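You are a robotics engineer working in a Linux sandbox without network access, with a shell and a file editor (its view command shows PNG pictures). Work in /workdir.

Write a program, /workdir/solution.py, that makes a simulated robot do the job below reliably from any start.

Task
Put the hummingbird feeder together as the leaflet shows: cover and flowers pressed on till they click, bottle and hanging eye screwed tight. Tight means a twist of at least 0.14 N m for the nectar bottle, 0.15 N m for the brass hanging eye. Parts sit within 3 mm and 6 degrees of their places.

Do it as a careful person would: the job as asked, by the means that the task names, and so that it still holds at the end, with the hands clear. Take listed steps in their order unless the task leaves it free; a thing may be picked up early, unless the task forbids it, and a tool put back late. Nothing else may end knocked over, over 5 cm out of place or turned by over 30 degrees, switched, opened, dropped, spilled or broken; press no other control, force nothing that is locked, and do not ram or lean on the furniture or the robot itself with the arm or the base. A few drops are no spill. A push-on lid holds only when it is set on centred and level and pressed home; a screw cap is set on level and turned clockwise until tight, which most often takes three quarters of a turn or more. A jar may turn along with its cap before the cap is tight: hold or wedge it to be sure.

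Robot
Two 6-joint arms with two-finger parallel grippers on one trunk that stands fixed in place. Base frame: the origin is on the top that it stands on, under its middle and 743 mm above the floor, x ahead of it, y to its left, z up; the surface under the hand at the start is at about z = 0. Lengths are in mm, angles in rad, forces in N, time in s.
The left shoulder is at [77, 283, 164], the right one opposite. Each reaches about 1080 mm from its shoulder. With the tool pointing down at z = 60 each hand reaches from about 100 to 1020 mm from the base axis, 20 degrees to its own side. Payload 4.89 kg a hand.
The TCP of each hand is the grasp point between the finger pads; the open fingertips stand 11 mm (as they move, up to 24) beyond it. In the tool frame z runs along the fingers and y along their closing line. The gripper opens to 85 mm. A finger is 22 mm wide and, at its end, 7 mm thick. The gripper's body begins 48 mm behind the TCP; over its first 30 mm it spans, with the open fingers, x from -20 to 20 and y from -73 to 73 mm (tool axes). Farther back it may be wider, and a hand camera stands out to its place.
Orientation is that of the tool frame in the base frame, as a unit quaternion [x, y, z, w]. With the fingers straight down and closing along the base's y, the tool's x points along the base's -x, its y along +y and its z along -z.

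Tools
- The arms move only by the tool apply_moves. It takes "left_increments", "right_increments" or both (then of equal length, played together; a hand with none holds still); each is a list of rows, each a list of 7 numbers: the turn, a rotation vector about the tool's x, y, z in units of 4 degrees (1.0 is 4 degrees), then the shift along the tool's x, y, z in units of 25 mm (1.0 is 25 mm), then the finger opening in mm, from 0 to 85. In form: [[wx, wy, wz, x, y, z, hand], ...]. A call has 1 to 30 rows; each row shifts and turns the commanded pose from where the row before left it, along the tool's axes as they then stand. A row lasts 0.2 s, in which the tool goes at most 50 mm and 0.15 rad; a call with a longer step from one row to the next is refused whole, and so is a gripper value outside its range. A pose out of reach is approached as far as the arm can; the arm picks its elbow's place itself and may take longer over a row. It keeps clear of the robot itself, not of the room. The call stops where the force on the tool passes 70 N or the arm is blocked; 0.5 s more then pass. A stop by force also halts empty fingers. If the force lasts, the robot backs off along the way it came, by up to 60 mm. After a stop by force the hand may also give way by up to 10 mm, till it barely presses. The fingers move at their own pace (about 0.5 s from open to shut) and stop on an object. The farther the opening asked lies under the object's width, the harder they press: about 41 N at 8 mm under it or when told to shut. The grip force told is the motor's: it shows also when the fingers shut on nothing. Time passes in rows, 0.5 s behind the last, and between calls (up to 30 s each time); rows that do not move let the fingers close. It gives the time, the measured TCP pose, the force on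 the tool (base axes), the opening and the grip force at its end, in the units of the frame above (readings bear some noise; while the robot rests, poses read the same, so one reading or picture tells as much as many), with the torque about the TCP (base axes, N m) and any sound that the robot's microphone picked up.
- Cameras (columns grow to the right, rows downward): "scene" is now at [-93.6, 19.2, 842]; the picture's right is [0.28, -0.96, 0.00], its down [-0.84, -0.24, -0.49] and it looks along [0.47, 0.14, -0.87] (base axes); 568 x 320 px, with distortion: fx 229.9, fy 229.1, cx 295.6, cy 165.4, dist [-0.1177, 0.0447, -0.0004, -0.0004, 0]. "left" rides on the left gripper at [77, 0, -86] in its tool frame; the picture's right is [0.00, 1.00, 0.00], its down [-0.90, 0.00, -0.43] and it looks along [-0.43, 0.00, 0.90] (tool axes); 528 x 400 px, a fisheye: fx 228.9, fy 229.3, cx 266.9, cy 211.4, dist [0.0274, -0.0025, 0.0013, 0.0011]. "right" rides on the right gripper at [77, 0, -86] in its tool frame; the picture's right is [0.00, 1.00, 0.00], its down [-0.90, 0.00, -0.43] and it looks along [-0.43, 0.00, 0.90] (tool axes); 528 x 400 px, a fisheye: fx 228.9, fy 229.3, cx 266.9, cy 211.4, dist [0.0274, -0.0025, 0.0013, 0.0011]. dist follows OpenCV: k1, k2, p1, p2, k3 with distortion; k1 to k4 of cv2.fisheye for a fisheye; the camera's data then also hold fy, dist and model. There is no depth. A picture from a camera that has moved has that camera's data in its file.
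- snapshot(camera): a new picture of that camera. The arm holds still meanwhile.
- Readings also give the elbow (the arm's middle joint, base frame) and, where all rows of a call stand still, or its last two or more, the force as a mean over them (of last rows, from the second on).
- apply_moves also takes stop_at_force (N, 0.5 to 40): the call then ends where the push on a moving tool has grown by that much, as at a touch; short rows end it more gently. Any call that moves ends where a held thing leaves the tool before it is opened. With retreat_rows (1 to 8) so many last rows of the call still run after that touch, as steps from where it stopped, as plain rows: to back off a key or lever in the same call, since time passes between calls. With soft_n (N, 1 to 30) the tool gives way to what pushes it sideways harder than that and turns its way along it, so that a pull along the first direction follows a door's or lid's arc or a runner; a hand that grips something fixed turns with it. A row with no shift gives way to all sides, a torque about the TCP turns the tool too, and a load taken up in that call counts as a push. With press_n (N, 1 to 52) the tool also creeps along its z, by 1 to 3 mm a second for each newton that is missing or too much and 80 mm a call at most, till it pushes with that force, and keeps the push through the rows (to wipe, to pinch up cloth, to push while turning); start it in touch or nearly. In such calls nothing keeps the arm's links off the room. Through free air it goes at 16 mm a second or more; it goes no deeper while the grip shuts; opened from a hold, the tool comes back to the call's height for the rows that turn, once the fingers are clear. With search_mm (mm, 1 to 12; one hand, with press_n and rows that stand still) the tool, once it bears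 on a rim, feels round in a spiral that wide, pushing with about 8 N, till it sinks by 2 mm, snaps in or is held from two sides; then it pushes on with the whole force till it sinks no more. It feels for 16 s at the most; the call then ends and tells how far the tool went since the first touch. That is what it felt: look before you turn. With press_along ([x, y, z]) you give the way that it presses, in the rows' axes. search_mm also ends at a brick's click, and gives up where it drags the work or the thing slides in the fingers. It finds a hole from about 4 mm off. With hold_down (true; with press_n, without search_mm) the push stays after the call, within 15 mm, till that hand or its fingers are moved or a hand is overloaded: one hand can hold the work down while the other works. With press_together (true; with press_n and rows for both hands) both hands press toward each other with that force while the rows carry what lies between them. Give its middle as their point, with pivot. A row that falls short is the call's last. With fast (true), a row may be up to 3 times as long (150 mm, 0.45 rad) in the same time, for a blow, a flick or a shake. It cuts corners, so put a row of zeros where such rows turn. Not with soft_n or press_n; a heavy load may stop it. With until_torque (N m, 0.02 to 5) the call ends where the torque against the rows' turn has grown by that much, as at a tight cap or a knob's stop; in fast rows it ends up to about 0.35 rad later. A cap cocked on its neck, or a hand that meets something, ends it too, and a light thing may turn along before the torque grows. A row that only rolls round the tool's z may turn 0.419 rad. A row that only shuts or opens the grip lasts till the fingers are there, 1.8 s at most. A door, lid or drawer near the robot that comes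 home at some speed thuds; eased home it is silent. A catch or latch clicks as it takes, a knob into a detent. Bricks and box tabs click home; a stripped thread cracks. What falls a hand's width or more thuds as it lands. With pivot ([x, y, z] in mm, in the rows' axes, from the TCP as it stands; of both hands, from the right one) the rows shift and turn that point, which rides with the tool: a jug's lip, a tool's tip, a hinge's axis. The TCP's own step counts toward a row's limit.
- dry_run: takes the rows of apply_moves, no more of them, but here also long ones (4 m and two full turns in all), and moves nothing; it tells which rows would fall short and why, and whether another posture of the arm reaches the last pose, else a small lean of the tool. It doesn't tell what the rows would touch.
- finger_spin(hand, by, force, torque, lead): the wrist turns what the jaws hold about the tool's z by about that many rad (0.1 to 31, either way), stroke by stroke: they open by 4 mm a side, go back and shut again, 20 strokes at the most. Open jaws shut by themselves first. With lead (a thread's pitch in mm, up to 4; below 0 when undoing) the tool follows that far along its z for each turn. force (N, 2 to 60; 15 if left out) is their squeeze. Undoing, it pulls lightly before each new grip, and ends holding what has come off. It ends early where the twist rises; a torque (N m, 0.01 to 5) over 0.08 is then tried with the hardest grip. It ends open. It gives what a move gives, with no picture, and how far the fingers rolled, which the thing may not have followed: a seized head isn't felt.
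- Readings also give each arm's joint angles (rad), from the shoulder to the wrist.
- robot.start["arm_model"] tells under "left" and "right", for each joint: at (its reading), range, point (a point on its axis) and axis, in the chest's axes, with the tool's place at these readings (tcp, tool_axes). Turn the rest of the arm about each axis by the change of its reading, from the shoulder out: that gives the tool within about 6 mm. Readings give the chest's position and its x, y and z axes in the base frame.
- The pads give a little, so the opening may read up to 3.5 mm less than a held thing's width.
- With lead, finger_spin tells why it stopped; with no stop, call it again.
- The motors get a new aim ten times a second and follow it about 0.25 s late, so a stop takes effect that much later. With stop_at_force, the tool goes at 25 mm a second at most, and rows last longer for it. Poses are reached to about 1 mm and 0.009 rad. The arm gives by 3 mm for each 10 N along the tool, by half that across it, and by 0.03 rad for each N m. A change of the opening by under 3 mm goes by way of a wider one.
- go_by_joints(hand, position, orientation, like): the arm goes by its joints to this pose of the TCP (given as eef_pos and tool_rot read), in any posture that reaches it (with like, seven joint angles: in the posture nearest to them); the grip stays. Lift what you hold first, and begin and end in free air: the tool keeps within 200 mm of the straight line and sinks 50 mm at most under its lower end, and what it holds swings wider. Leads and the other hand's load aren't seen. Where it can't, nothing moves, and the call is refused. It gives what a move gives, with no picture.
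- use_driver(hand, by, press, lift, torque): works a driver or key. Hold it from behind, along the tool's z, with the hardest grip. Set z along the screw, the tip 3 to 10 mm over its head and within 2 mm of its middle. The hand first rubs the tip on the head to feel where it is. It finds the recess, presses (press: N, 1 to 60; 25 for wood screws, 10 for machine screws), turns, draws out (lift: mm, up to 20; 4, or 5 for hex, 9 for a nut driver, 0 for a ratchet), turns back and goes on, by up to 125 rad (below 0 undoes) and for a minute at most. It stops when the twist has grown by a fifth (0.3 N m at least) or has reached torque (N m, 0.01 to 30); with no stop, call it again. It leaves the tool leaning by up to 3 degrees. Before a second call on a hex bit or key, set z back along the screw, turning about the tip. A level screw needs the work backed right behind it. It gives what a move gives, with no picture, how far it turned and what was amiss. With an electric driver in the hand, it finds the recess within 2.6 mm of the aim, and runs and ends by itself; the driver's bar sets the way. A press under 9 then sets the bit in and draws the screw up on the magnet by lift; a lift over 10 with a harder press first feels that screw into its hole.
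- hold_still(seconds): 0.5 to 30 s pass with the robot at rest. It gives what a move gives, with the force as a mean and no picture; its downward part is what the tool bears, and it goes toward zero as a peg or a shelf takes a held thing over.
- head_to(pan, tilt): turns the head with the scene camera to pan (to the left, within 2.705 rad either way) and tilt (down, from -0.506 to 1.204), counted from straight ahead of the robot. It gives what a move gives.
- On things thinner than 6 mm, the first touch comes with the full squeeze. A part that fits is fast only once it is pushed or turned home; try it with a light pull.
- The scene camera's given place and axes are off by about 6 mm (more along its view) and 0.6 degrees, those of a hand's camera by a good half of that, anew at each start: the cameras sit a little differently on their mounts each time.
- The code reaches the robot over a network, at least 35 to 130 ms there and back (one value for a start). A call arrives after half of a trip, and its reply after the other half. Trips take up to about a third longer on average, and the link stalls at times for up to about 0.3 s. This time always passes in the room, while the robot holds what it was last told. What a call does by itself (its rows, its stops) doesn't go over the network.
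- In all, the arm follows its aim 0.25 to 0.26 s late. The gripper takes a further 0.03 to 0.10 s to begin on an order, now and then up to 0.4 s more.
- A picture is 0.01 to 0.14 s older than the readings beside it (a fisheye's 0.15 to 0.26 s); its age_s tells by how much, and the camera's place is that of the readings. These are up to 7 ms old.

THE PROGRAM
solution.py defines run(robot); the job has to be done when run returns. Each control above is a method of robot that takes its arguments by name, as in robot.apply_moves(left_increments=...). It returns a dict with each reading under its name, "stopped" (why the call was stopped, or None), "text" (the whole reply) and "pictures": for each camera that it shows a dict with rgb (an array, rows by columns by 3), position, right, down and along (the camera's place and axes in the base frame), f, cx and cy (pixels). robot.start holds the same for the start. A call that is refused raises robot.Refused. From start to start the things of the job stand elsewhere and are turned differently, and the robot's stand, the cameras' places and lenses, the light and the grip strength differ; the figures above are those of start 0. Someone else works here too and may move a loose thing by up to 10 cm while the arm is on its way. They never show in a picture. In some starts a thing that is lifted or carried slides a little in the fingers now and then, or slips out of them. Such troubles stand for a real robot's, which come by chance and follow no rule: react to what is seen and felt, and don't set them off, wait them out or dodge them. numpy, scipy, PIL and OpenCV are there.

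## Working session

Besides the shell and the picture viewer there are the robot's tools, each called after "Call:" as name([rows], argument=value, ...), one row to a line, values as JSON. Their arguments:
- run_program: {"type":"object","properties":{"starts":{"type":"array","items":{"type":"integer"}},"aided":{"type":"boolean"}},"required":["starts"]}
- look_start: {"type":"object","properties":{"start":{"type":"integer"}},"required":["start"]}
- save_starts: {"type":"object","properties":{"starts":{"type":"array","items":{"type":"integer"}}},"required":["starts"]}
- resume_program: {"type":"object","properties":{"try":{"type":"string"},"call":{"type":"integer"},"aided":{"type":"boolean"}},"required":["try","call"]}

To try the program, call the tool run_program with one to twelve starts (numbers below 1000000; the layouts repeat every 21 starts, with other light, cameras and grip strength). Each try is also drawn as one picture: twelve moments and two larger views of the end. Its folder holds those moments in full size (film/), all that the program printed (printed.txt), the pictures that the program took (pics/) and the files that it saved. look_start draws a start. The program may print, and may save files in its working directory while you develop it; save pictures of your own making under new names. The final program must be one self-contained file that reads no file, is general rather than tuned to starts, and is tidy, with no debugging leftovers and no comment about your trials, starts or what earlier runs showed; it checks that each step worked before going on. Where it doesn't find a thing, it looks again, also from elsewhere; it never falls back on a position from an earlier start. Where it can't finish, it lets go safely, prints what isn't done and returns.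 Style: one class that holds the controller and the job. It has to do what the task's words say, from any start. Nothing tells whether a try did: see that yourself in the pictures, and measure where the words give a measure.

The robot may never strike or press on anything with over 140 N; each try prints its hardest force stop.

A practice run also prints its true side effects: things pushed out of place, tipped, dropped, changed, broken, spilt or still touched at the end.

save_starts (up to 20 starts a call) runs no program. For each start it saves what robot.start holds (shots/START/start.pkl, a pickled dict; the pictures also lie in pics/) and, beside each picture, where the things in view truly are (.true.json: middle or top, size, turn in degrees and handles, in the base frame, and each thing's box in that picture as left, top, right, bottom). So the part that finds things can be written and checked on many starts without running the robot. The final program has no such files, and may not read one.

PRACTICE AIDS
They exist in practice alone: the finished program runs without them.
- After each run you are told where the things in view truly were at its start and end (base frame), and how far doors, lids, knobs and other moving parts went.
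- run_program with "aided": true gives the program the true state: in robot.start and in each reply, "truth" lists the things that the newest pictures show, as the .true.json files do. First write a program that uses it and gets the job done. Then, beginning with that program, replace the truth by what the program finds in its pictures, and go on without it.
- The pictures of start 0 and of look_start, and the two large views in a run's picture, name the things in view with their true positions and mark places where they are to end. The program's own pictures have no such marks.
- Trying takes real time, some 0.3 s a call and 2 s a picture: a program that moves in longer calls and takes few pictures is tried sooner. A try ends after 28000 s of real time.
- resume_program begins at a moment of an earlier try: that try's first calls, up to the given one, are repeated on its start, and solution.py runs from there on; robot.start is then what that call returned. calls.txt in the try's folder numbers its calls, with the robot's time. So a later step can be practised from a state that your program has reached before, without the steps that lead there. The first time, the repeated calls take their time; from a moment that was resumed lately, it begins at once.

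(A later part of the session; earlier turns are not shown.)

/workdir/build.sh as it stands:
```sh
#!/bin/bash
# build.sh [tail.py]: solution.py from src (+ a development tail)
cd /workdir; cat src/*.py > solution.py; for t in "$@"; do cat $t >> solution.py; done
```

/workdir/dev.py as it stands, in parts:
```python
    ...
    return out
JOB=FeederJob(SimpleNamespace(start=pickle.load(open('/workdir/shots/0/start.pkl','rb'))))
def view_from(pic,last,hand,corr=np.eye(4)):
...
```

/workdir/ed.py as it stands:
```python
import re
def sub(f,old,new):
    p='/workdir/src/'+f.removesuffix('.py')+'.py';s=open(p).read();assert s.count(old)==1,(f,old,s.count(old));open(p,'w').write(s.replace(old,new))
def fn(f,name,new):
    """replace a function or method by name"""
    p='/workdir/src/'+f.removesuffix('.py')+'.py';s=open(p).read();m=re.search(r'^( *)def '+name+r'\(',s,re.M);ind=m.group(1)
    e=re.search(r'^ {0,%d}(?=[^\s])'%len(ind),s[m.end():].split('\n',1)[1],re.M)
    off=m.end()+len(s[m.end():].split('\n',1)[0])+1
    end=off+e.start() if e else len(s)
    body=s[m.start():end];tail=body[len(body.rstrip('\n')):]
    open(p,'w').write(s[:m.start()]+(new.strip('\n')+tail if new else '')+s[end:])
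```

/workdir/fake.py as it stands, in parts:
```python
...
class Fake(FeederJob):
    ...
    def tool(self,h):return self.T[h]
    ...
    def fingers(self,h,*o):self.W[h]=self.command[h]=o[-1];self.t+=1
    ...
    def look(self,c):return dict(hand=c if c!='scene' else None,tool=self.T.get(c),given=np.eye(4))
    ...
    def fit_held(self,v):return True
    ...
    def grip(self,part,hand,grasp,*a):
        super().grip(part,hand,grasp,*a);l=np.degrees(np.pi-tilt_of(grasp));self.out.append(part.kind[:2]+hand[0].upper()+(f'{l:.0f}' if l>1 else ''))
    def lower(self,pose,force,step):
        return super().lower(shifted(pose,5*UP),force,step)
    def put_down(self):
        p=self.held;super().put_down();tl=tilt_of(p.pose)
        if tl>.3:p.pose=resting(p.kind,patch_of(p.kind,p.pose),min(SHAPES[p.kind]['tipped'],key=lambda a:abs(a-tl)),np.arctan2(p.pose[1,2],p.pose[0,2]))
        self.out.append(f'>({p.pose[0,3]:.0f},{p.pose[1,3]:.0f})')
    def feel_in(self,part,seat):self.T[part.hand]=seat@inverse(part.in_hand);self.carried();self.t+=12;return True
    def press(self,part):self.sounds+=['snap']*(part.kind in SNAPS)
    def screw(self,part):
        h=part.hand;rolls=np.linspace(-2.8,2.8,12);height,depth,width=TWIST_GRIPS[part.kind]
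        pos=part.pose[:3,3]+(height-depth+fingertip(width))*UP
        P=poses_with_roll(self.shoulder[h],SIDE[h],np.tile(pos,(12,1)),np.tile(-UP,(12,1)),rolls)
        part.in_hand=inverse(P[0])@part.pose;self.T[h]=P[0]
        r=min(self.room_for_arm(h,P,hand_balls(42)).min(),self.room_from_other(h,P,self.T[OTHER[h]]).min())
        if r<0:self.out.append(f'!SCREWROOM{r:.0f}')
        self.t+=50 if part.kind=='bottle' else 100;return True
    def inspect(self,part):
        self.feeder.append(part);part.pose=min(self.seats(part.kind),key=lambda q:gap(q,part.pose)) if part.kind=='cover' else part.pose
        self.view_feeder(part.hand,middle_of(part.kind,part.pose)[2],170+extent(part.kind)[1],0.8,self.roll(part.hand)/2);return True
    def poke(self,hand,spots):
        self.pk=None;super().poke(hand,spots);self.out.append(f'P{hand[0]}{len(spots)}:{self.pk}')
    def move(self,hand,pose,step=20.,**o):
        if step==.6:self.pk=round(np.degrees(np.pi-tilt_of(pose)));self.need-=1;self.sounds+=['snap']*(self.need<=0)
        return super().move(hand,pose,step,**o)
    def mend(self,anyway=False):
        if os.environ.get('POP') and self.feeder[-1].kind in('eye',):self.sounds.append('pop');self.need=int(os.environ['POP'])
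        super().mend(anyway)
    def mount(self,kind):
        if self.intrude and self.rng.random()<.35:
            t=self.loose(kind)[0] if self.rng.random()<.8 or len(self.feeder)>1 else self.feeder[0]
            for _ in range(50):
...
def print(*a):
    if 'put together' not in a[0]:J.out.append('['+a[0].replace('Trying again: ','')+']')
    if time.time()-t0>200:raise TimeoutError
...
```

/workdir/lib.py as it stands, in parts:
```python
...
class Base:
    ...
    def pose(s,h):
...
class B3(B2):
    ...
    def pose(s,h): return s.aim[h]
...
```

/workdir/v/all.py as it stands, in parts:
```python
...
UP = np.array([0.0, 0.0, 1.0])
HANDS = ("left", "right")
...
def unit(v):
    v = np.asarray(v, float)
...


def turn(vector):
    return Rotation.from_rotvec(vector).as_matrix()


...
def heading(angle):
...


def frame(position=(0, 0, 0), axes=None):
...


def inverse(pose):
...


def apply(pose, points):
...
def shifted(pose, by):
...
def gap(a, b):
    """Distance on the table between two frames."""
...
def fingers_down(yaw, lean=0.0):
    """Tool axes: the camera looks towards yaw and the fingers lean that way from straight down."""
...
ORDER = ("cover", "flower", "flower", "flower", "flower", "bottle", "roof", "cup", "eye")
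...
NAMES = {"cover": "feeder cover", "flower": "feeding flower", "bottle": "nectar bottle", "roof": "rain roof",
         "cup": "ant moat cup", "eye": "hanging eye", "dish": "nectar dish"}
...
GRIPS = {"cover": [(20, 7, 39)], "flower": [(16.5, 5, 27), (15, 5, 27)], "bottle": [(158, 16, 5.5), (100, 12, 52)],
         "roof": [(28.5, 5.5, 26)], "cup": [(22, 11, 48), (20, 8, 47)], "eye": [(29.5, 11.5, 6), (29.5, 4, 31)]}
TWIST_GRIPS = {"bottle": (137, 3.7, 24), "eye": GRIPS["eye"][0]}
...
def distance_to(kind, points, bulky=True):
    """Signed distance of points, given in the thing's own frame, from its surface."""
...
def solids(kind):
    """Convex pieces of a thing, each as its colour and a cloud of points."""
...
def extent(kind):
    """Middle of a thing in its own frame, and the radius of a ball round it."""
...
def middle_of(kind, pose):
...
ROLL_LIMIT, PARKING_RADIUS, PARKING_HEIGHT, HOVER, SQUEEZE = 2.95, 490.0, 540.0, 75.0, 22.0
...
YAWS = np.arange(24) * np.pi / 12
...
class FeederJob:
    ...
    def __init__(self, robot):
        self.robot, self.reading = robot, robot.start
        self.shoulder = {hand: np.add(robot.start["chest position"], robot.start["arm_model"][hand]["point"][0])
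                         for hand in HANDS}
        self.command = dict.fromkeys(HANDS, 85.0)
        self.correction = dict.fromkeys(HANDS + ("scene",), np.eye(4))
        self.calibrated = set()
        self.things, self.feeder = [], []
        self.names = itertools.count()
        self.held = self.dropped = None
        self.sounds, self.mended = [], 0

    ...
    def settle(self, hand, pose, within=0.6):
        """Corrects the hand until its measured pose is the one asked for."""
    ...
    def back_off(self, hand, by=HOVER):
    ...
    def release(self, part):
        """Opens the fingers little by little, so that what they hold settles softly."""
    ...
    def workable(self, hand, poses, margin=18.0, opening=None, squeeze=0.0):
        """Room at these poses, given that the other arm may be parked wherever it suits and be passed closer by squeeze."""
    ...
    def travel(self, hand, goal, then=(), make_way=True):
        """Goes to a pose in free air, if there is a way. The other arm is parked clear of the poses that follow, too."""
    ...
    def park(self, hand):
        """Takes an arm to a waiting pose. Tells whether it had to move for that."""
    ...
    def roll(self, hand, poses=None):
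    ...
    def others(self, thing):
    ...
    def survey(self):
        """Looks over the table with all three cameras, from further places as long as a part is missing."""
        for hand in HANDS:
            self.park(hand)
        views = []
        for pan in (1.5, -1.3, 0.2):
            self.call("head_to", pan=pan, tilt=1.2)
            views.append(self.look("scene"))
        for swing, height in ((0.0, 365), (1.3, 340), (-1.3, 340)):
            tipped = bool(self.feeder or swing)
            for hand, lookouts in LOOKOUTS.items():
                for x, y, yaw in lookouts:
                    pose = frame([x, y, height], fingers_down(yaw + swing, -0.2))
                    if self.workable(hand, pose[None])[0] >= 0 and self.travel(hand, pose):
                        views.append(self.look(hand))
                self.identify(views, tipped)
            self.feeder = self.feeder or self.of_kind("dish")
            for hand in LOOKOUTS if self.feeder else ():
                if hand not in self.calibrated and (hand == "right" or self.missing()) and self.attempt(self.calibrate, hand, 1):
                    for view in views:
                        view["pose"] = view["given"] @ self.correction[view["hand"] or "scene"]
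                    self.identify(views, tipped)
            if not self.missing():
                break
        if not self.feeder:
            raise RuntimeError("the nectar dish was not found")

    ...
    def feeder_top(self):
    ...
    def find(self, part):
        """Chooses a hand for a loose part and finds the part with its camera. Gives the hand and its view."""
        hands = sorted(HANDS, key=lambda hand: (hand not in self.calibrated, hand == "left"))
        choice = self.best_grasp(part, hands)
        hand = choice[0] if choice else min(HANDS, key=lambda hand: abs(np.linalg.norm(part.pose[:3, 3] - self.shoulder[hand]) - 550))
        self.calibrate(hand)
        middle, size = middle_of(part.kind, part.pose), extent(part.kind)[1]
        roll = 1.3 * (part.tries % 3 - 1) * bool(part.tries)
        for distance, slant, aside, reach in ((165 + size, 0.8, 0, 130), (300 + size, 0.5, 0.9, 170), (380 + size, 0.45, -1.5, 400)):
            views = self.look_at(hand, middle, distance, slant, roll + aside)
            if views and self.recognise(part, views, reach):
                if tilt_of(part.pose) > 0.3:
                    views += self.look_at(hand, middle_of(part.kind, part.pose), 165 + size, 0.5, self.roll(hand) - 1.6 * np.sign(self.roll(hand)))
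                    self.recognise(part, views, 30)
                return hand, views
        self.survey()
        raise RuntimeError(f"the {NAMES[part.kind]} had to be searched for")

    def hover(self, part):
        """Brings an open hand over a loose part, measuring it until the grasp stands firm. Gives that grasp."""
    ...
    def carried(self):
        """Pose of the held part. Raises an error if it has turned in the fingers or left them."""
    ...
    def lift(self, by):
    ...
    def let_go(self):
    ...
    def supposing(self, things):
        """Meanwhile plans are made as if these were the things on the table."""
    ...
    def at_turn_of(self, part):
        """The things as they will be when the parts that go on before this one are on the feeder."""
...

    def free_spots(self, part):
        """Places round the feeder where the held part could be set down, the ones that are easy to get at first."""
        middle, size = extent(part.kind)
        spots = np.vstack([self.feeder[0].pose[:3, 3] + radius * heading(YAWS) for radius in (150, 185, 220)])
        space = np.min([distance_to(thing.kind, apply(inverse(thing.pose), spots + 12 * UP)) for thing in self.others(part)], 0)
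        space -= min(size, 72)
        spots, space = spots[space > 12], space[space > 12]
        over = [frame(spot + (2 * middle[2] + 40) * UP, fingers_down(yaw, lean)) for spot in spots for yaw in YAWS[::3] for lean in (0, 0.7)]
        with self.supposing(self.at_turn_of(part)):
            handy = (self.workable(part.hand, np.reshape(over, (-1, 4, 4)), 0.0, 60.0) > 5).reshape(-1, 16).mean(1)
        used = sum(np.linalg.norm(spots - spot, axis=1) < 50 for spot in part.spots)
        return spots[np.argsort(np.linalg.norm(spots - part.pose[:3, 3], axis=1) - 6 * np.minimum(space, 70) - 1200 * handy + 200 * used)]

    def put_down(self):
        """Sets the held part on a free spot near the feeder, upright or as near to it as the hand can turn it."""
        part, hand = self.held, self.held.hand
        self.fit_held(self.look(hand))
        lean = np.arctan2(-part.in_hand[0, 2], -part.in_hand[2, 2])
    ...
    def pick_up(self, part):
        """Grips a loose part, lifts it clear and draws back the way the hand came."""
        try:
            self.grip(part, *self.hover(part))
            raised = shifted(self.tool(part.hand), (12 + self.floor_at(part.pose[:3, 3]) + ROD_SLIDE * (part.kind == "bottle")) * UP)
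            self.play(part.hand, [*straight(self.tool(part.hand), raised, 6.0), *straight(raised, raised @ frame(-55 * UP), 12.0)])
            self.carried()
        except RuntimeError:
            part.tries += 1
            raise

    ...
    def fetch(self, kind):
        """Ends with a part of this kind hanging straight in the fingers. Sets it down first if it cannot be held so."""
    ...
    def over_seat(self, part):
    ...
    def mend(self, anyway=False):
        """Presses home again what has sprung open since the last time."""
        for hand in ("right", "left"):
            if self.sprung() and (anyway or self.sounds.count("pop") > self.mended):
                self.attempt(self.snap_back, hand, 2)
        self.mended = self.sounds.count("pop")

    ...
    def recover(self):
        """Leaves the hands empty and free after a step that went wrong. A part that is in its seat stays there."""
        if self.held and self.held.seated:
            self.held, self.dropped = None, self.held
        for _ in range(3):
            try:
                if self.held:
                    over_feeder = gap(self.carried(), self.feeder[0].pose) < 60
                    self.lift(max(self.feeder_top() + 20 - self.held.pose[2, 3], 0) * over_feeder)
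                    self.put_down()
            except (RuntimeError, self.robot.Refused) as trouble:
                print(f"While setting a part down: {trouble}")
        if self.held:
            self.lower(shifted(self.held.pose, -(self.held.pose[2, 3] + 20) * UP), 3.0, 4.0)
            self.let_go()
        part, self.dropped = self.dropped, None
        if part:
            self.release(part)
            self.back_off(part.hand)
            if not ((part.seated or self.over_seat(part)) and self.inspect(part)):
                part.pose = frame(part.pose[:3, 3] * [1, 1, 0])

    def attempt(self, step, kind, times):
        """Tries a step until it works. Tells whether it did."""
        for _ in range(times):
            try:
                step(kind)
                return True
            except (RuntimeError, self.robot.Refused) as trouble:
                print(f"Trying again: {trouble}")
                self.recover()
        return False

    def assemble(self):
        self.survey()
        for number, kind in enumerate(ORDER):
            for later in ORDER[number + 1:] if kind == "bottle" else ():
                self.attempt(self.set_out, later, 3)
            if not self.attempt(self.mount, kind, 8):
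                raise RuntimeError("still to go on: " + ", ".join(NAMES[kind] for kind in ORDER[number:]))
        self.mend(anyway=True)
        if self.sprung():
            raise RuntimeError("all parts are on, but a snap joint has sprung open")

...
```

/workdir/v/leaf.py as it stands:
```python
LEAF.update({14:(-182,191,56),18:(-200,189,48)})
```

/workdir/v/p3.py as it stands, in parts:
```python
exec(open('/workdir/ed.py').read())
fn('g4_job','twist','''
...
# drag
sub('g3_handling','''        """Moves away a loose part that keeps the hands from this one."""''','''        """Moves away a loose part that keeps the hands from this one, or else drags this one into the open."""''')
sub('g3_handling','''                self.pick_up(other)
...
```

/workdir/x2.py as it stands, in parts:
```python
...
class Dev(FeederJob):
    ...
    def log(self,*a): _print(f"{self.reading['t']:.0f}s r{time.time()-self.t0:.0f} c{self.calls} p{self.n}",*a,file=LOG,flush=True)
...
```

```bash
cd /workdir && cat > /tmp/p1.py <<'E'
exec(open('/workdir/ed.py').read())
sub('b_parts','"eye": [(29.5, 11.5, 6), (29.5, 4, 31)]','"eye": [(29.5, 11.5, 6), (3.5, 8, 22)]')
sub('g1_motion','''        self.things, self.feeder = [], []
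''','''        self.troubles = (RuntimeError, ValueError, robot.Refused)
        self.things, self.feeder, self.vacated = [], [], []
''')
fn('g3_handling','free_spots','''
    def free_spots(self, part):
        """Places where the held part could be set down, round the feeder or where parts have stood. The handiest come first."""
        middle, size = extent(part.kind)
        spots = np.vstack([self.feeder[0].pose[:3, 3] + radius * heading(YAWS) for radius in (150, 185, 220)] + self.vacated)
        space = np.min([distance_to(thing.kind, apply(inverse(thing.pose), spots + 12 * UP)) for thing in self.others(part)], 0)
        space -= min(size, 72)
        roomy = space >= min(12, np.sort(space)[-4])
        spots, space = spots[roomy], space[roomy]
        over = [frame(spot + (2 * middle[2] + 40) * UP, fingers_down(yaw, lean))
                for spot in spots for yaw in YAWS[::3] for lean in (0, 0.7)]
        with self.supposing(self.at_turn_of(part)):
            handy = (self.workable(part.hand, np.array(over), 0.0, 60.0) > 5).reshape(-1, 16).mean(1)
        used = sum(np.linalg.norm(spots - spot, axis=1) < 50 for spot in part.spots)
        far = np.linalg.norm(spots - part.pose[:3, 3], axis=1)
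        return spots[np.argsort(far - 6 * np.minimum(space, 70) - 1200 * handy + 200 * used)]
''')
fn('g3_handling','put_down','''
    def put_down(self):
        """Sets the held part on a free spot: upright if the hand can turn it so, or else lying with its top towards the arm."""
        part, hand = self.held, self.held.hand
        self.fit_held(self.look(hand))
        lean = np.arctan2(-part.in_hand[0, 2], -part.in_hand[2, 2])
        lying = abs(lean) > (1.35 if part.kind == "bottle" else 1.15)
        lean = np.clip(lean - np.sign(lean) * np.pi / 2, -0.8, 0.8) if lying else lean
        for spot in self.free_spots(part)[:14]:
            poses = []
            for yaw in YAWS:
                axes = fingers_down(yaw, lean) @ part.in_hand[:3, :3]
                lowest = min((cloud @ axes[2]).min() for _, cloud in solids(part.kind))
                poses.append(frame([*(spot - axes @ extent(part.kind)[0])[:2], -lowest], axes))
            poses = np.array(poses)
            tools = poses @ inverse(part.in_hand)
            raised = [tools + frame(8 * UP) - np.eye(4), tools + frame(40 * UP) - np.eye(4), tools @ frame(-HOVER * UP)]
            room = np.min([self.workable(hand, each, 3.0, part.opening) for each in raised], axis=0)
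            outward = lying * poses[:, :3, 2] @ unit(spot - self.shoulder[hand])
            for k in [k for k in np.argsort(abs(self.roll(hand, tools) - self.roll(hand)) + 9 * outward) if room[k] >= 0][:6:3]:
                if self.travel(hand, raised[1][k], [tools[k]]):
                    self.move(hand, raised[0][k], 8.0, stop_at_force=4.0)
                    self.settle(hand, raised[0][k])
                    self.lower(shifted(poses[k], -12 * UP), 2.5, 0.7)
                    part.spots.append(spot)
                    return self.let_go()
        raise RuntimeError(f"no free spot for the {NAMES[part.kind]}")
''')
sub('g3_handling','''            self.grip(part, *self.hover(part))
''','''            self.grip(part, *self.hover(part))
            self.vacated.append(middle_of(part.kind, part.pose) * [1, 1, 0])
''')
fn('g4_job','recover','''
    def free_hand(self, anywhere):
        """Sets down what is held, on a free spot or else right where it is. A part that is in its seat stays there."""
        if self.held and not self.held.seated:
            if not anywhere:
                over_feeder = gap(self.carried(), self.feeder[0].pose) < 60
                self.lift(max(self.feeder_top() + 20 - self.held.pose[2, 3], 0) * over_feeder)
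                return self.put_down()
            self.lower(shifted(self.held.pose, -(self.held.pose[2, 3] + 20) * UP), 3.0, 4.0)
        part, self.held, self.dropped = self.held or self.dropped, None, None
        if part:
            self.release(part)
            self.back_off(part.hand)
            if not ((part.seated or self.over_seat(part)) and self.inspect(part)):
                part.pose = frame(part.pose[:3, 3] * [1, 1, 0])

    def recover(self):
        """Leaves the hands empty and free after a step that went wrong."""
        for number in range(5):
            try:
                return self.free_hand(anywhere=number > 2)
            except self.troubles as trouble:
                print(f"While setting a part down: {trouble}")
''')
sub('g4_job','''            except (RuntimeError, self.robot.Refused) as trouble:
                print(f"Trying again''','''            except self.troubles as trouble:
                print(f"Trying again''')
sub('g4_job','''        except (RuntimeError, self.robot.Refused) as trouble:
            print(f"Not done: {trouble}")
        for hand in HANDS:
            self.park(hand)''','''        except self.troubles as trouble:
            print(f"Not done: {trouble}")
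        for hand in HANDS:
            self.attempt(self.park, hand, 2)''')
sub('g4_job','''        self.survey()
        for number, kind in enumerate(ORDER):''','''        if not self.attempt(lambda _: self.survey(), None, 2):
            raise RuntimeError("no part is on, as the table could not be looked over")
        for number, kind in enumerate(ORDER):''')
E
python3 /tmp/p1.py && cat fake.py | head -80
```

```text
# kinematic stand-in: planning only.  fake.py starts...
exec(open('/workdir/dev.py').read())
import traceback
LEAF={5:(621,471,-92),13:(630,440,-92),14:(-140,170,45),15:(-199,92,54),18:(-150,120,45)}
exec(open('/workdir/v/leaf.py').read()) if os.path.exists('/workdir/v/leaf.py') else 0
def layout(s):
    th={}
    for ss in (s%21,s%21+21):
      for f in glob.glob(f'/workdir/shots/{ss}/pics/*.true.json'):
        for t in json.load(open(f))['things']: th[(t['name'],tuple(np.round(np.array(t['centre'][:2])/12)))]=t
    out=[]
    for t in truth_things(th.values()):
        if t['tilt']>10:
            tl=min(SHAPES[t['kind']]['tipped'],key=lambda a:abs(a-np.radians(t['tilt'])));t['pose']=resting(t['kind'],t['centre'],tl,yaw_of(t['pose'])+1.7)
        if all(gap(p,t['pose'])>9 or k!=t['kind'] for k,p in out):out.append((t['kind'],t['pose']))
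    if s%21==4 and 'block' not in dict(out):out.append(('block',frame([205,-165,0],turn(UP*-np.pi/2))))
    if 'leaflet' not in dict(out):x,y,a=LEAF[s%21];out.append(('leaflet',frame([x,y,0],turn(UP*np.radians(a)))))
    return out
class R:
    class Refused(Exception):pass
    def dry_run(self,**k):return {'text':'ok'}
class Fake(FeederJob):
    def __init__(self,s):
        r=R();r.start=pickle.load(open(f'/workdir/shots/{s%21}/start.pkl','rb'));super().__init__(r)
        self.T={h:FeederJob.tool(self,h) for h in HANDS};self.W=dict.fromkeys(HANDS,85.);self.L=layout(s);self.t=0;self.out=[];self.reading={'stopped':None};self.minroom=99;self.rng=np.random.default_rng(s);self.intrude=s>=42
    def tool(self,h):return self.T[h]
    def width(self,h):return self.W[h]
    def call(self,c,**k):self.t+=1
    def play(self,h,poses,**o):
        self.T[h]=poses[-1];self.t+=.2*len(poses)+.6*(1+len(poses)//30);return False
    def fingers(self,h,*o):self.W[h]=self.command[h]=o[-1];self.t+=1
    def shut(self,h,w):self.W[h]=w;self.command[h]=0;self.t+=2
    def look(self,c):return dict(hand=c if c!='scene' else None,tool=self.T.get(c),given=np.eye(4))
    def identify(self,views,tipped):
        if not self.things:
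            for k,p in self.L:self.add(k,p)
    def shows(self,*a):return 1
    def refine(self,*a):return 1
    def recognise(self,*a):return True
    def fit_feeder(self,v):return True
    def fit_held(self,v):return True
    def calibrate(self,hand):
        if hand in self.calibrated:return
        side,height=np.sign(self.roll(hand)) or 1.0,min(self.feeder_top()/2,60)
        for distance, slant, roll in ((200, 0.45, 2.4), (270, 0.75, 0.8), (200, 0.45, -0.8), (230, 0.6, -2.4)):self.view_feeder(hand,height,distance+2*(height-15),slant,side*roll)
        self.calibrated.add(hand)
    def grip(self,part,hand,grasp,*a):
        super().grip(part,hand,grasp,*a);l=np.degrees(np.pi-tilt_of(grasp));self.out.append(part.kind[:2]+hand[0].upper()+(f'{l:.0f}' if l>1 else ''))
    def lower(self,pose,force,step):
        return super().lower(shifted(pose,5*UP),force,step)
    def put_down(self):
        p=self.held;super().put_down();tl=tilt_of(p.pose)
        if tl>.3:p.pose=resting(p.kind,patch_of(p.kind,p.pose),min(SHAPES[p.kind]['tipped'],key=lambda a:abs(a-tl)),np.arctan2(p.pose[1,2],p.pose[0,2]))
        self.out.append(f'>({p.pose[0,3]:.0f},{p.pose[1,3]:.0f})')
    def feel_in(self,part,seat):self.T[part.hand]=seat@inverse(part.in_hand);self.carried();self.t+=12;return True
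    def press(self,part):self.sounds+=['snap']*(part.kind in SNAPS)
    def screw(self,part):
        h=part.hand;rolls=np.linspace(-2.8,2.8,12);height,depth,width=TWIST_GRIPS[part.kind]
        pos=part.pose[:3,3]+(height-depth+fingertip(width))*UP
        P=poses_with_roll(self.shoulder[h],SIDE[h],np.tile(pos,(12,1)),np.tile(-UP,(12,1)),rolls)
        part.in_hand=inverse(P[0])@part.pose;self.T[h]=P[0]
        r=min(self.room_for_arm(h,P,hand_balls(42)).min(),self.room_from_other(h,P,self.T[OTHER[h]]).min())
        if r<0:self.out.append(f'!SCREWROOM{r:.0f}')
        self.t+=50 if part.kind=='bottle' else 100;return True
    def inspect(self,part):
        self.feeder.append(part);part.pose=min(self.seats(part.kind),key=lambda q:gap(q,part.pose)) if part.kind=='cover' else part.pose
        self.view_feeder(part.hand,middle_of(part.kind,part.pose)[2],170+extent(part.kind)[1],0.8,self.roll(part.hand)/2);return True
    def poke(self,hand,spots):
        self.pk=None;super().poke(hand,spots);self.out.append(f'P{hand[0]}{len(spots)}:{self.pk}')
    def move(self,hand,pose,step=20.,**o):
        if step==.6:self.pk=round(np.degrees(np.pi-tilt_of(pose)));self.need-=1;self.sounds+=['snap']*(self.need<=0)
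        return super().move(hand,pose,step,**o)
    def mend(self,anyway=False):
        if os.environ.get('POP') and self.feeder[-1].kind in('eye',):self.sounds.append('pop');self.need=int(os.environ['POP'])
        super().mend(anyway)
    def mount(self,kind):
        if self.intrude and self.rng.random()<.35:
            t=self.loose(kind)[0] if self.rng.random()<.8 or len(self.feeder)>1 else self.feeder[0]
            for _ in range(50):
                q=shifted(t.pose,heading(self.rng.uniform(0,7))*self.rng.uniform(40,100));r=np.max(np.array(SHAPES[t.kind].get('bulk',SHAPES[t.kind]['profile']))[:,0])
```

```bash
cd /workdir && cat > /tmp/p2.py <<'E'
exec(open('/workdir/ed.py').read())
sub('g4_job','def attempt(self, step, kind, times):','def attempt(self, times, step, *arguments):')
sub('g4_job','                step(kind)\n','                step(*arguments)\n')
sub('g4_job','self.attempt(lambda _: self.survey(), None, 2)','self.attempt(2, self.survey)')
sub('g4_job','self.attempt(self.snap_back, hand, 2)','self.attempt(2, self.snap_back, hand)')
sub('g4_job','self.attempt(self.set_out, later, 3)','self.attempt(3, self.set_out, later)')
sub('g4_job','self.attempt(self.mount, kind, 8)','self.attempt(8, self.mount, kind)')
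sub('g4_job','self.attempt(self.park, hand, 2)','self.attempt(2, self.park, hand)')
sub('g2_seeing','self.attempt(self.calibrate, hand, 1)','self.attempt(1, self.calibrate, hand)')
E
python3 /tmp/p2.py; grep -n "attempt" src/* fake.py x2.py
cat > x12.py <<'E'
CAP=1200;MAXTROUBLE=25
class Dev(Dev):
    def drop(self,kind,lean):
        self.grips=0
        part=self.fetch(kind);h=part.hand
        self.put_down();part=self.fetch(kind);h=part.hand;self.log('DROP',kind,lean)
        if kind=='bottle':
            self.lower(shifted(part.pose,-90*UP),2.5,3.);p=self.carried()[:3,3]
            d=unit((self.feeder[0].pose[:3,3]-p)*[1,1,0]);d=np.cross(UP,d)*np.sign(lean)
            self.move(h,shifted(self.tool(h),25*d),3.)
            self.move(h,self.tool(h)@frame(axes=turn([0,lean,0])))
        elif lean:self.move(h,self.tool(h)@frame(axes=turn([0,lean,0])))
        self.carried();self.fingers(h,part.width+12,part.width+12,0);self.carried()
    def refetch(self,kind):
        self.fetch(kind);self.log('NOTE REFETCHED',kind);self.put_down()
    def assemble(self):
        self.survey();rng=np.random.default_rng(int(abs(self.robot.start['left_eef_pos'][0])*10))
        self.attempt(3,self.mount,'cover')
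        for kind in ['eye','eye','bottle','eye']:
            self.attempt(1,self.drop,kind,rng.choice([-1,1])*{'eye':.8,'cup':1.,'bottle':.4}[kind])
            self.log('NOTE RESULT',kind,self.attempt(6,self.refetch,kind))
E
sed -n 80,120p fake.py; export OMP_NUM_THREADS=1; nproc; (for s in 0 1 4 5 7 9 14 15 16 18 45 52; do echo $s; done | xargs -P 6 -n 1 python3 fake.py) 2>&1 | cut -c1-250
```

```text
src/g2_seeing.py:95:                if hand not in self.calibrated and (hand == "right" or self.missing()) and self.attempt(1, self.calibrate, hand):
src/g4_job.py:198:                self.attempt(2, self.snap_back, hand)
src/g4_job.py:283:    def attempt(self, times, step, *arguments):
src/g4_job.py:295:        if not self.attempt(2, self.survey):
src/g4_job.py:299:                self.attempt(3, self.set_out, later)
src/g4_job.py:300:            if not self.attempt(8, self.mount, kind):
src/g4_job.py:313:            self.attempt(2, self.park, hand)
                q=shifted(t.pose,heading(self.rng.uniform(0,7))*self.rng.uniform(40,100));r=np.max(np.array(SHAPES[t.kind].get('bulk',SHAPES[t.kind]['profile']))[:,0])
                if min(distance_to(o.kind,apply(inverse(o.pose),q[:3,3]+12*UP)) for o in self.others(t))>r+8 and np.hypot(*q[:2,3])>r+55 and min(np.hypot(*(q[:3,3]-self.shoulder[h])[:2]) for h in HANDS)>r+85:
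                    t.pose=q;self.out.append(f'~{t.kind[:2]}({q[0,3]:.0f},{q[1,3]:.0f})');break
        super().mount(kind)
_print=print
def print(*a):
    if 'put together' not in a[0]:J.out.append('['+a[0].replace('Trying again: ','')+']')
    if time.time()-t0>200:raise TimeoutError
if __name__=='__main__':
  for s in map(int,sys.argv[1:]):
    J=Fake(s);t0=time.time()
    try:J.run()
    except TimeoutError:J.out.append('TIMEOUT')
    except Exception:J.out.append(traceback.format_exc()[-600:])
    _print(s,f't{J.t:.0f} cpu{time.time()-t0:.0f}',' '.join(J.out),flush=True)
1
Traceback (most recent call last):
  File "/workdir/fake.py", line 2, in <module>
    exec(open('/workdir/dev.py').read())
    ~~~~^^^^^^^^^^^^^^^^^^^^^^^^^^^^^^^^
  File "<string>", line 3, in <module>
NameError: name 'np' is not defined
Traceback (most recent call last):
  File "/workdir/fake.py", line 2, in <module>
    exec(open('/workdir/dev.py').read())
    ~~~~^^^^^^^^^^^^^^^^^^^^^^^^^^^^^^^^
  File "<string>", line 13, in <module>
  File "/workdir/v/all.py", line 781, in __init__
    self.troubles = (RuntimeError, ValueError, robot.Refused)
                                               ^^^^^^^^^^^^^
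AttributeError: 'types.SimpleNamespace' object has no attribute 'Refused'
Traceback (most recent call last):
  File "/workdir/fake.py", line 2, in <module>
    exec(open('/workdir/dev.py').read())
    ~~~~^^^^^^^^^^^^^^^^^^^^^^^^^^^^^^^^
  File "<string>", line 13, in <module>
  File "/workdir/v/all.py", line 781, in __init__
    self.troubles = (RuntimeError, ValueError, robot.Refused)
                                               ^^^^^^^^^^^^^
AttributeError: 'types.SimpleNamespace' object has no attribute 'Refused'
Traceback (most recent call last):
  File "/workdir/fake.py", line 2, in <module>
    exec(open('/workdir/dev.py').read())
    ~~~~^^^^^^^^^^^^^^^^^^^^^^^^^^^^^^^^
  File "<string>", line 13, in <module>
  File "/workdir/v/all.py", line 781, in __init__
    self.troubles = (RuntimeError, ValueError, robot.Refused)
                                               ^^^^^^^^^^^^^
AttributeError: 'types.SimpleNamespace' object has no attribute 'Refused'
Traceback (most recent call last):
  File "/workdir/fake.py", line 2, in <module>
    exec(open('/workdir/dev.py').read())
    ~~~~^^^^^^^^^^^^^^^^^^^^^^^^^^^^^^^^
  File "<string>", line 13, in <module>
  File "/workdir/v/all.py", line 781, in __init__
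    self.troubles = (RuntimeError, ValueError, robot.Refused)
                                               ^^^^^^^^^^^^^
AttributeError: 'types.SimpleNamespace' object has no attribute 'Refused'
Traceback (most recent call last):
  File "/workdir/fake.py", line 2, in <module>
    exec(open('/workdir/dev.py').read())
    ~~~~^^^^^^^^^^^^^^^^^^^^^^^^^^^^^^^^
  File "<string>", line 13, in <module>
  File "/workdir/v/all.py", line 781, in __init__
    self.troubles = (RuntimeError, ValueError, robot.Refused)
                                               ^^^^^^^^^^^^^
AttributeError: 'types.SimpleNamespace' object has no attribute 'Refused'
Traceback (most recent call last):
  File "/workdir/fake.py", line 2, in <module>
    exec(open('/workdir/dev.py').read())
    ~~~~^^^^^^^^^^^^^^^^^^^^^^^^^^^^^^^^
  File "<string>", line 13, in <module>
  File "/workdir/v/all.py", line 781, in __init__
    self.troubles = (RuntimeError, ValueError, robot.Refused)
                                               ^^^^^^^^^^^^^
AttributeError: 'types.SimpleNamespace' object has no attribute 'Refused'
Traceback (most recent call last):
  File "/workdir/fake.py", line 2, in <module>
    exec(open('/workdir/dev.py').read())
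    ~~~~^^^^^^^^^^^^^^^^^^^^^^^^^^^^^^^^
  File "<string>", line 13, in <module>
  File "/workdir/v/all.py", line 781, in __init__
    self.troubles = (RuntimeError, ValueError, robot.Refused)
                                               ^^^^^^^^^^^^^
AttributeError: 'types.SimpleNamespace' object has no attribute 'Refused'
Traceback (most recent call last):
  File "/workdir/fake.py", line 2, in <module>
    exec(open('/workdir/dev.py').read())
    ~~~~^^^^^^^^^^^^^^^^^^^^^^^^^^^^^^^^
  File "<string>", line 13, in <module>
  File "/workdir/v/all.py", line 781, in __init__
    self.troubles = (RuntimeError, ValueError, robot.Refused)
                                               ^^^^^^^^^^^^^
AttributeError: 'types.SimpleNamespace' object has no attribute 'Refused'
Traceback (most recent call last):
  File "/workdir/fake.py", line 2, in <module>
    exec(open('/workdir/dev.py').read())
    ~~~~^^^^^^^^^^^^^^^^^^^^^^^^^^^^^^^^
  File "<string>", line 13, in <module>
  File "/workdir/v/all.py", line 781, in __init__
    self.troubles = (RuntimeError, ValueError, robot.Refused)
                                               ^^^^^^^^^^^^^
AttributeError: 'types.SimpleNamespace' object has no attribute 'Refused'
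Traceback (most recent call last):
  File "/workdir/fake.py", line 2, in <module>
    exec(open('/workdir/dev.py').read())
    ~~~~^^^^^^^^^^^^^^^^^^^^^^^^^^^^^^^^
  File "<string>", line 13, in <module>
  File "/workdir/v/all.py", line 781, in __init__
    self.troubles = (RuntimeError, ValueError, robot.Refused)
                                               ^^^^^^^^^^^^^
AttributeError: 'types.SimpleNamespace' object has no attribute 'Refused'
Traceback (most recent call last):
  File "/workdir/fake.py", line 2, in <module>
    exec(open('/workdir/dev.py').read())
    ~~~~^^^^^^^^^^^^^^^^^^^^^^^^^^^^^^^^
  File "<string>", line 13, in <module>
  File "/workdir/v/all.py", line 781, in __init__
    self.troubles = (RuntimeError, ValueError, robot.Refused)
                                               ^^^^^^^^^^^^^
AttributeError: 'types.SimpleNamespace' object has no attribute 'Refused'
```

```bash
cd /workdir && sed -i "s/JOB=FeederJob(SimpleNamespace(start=/JOB=FeederJob(SimpleNamespace(Refused=KeyError,start=/" dev.py && export OMP_NUM_THREADS=1 && python3 fake.py 0 1 4 7 9 14 15 16 45 2>&1 | cut -c1-250
```

```text
0 t621 cpu20 coR flR flR flR flL boR roR11 cuR eyR
1 t651 cpu14 coR flR flR44 >(403,139) flR flR flR boR roL cuR11 eyL
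4 t774 cpu22 coR flR34 >(107,166) flR flR43 >(461,-22) flR44 >(423,35) flR flL flR23 >(450,-22) flR boR roR11 cuR eyR
7 t738 cpu31 coR flR flL32 >(437,4) flR flR25 >(497,25) flR flR cuR23 >(93,192) boR roL cuR eyL
9 t704 cpu20 coR flR flR flR flL25 >(481,-7) flR cuR23 >(481,-7) boR roL cuR eyR
14 t632 cpu13 coR flR flR11 flR flR cuR23 >(363,-70) eyR34 >(196,-92) boR roR cuR eyR
15 t607 cpu9 coR flR flR flR flR eyR34 >(370,-161) boR roR cuR eyR
16 t667 cpu17 coR flR flR flR flL32 >(450,106) flR boR roL11 cuR eyR
45 t614 cpu17 coR flR flR flR flR11 boR roL cuR eyR
```

```bash
cd /workdir && ./build.sh x2.py x12.py && rm -f log.txt && python3 -c "import ast;ast.parse(open('solution.py').read())"
```

```text
(no output)
```

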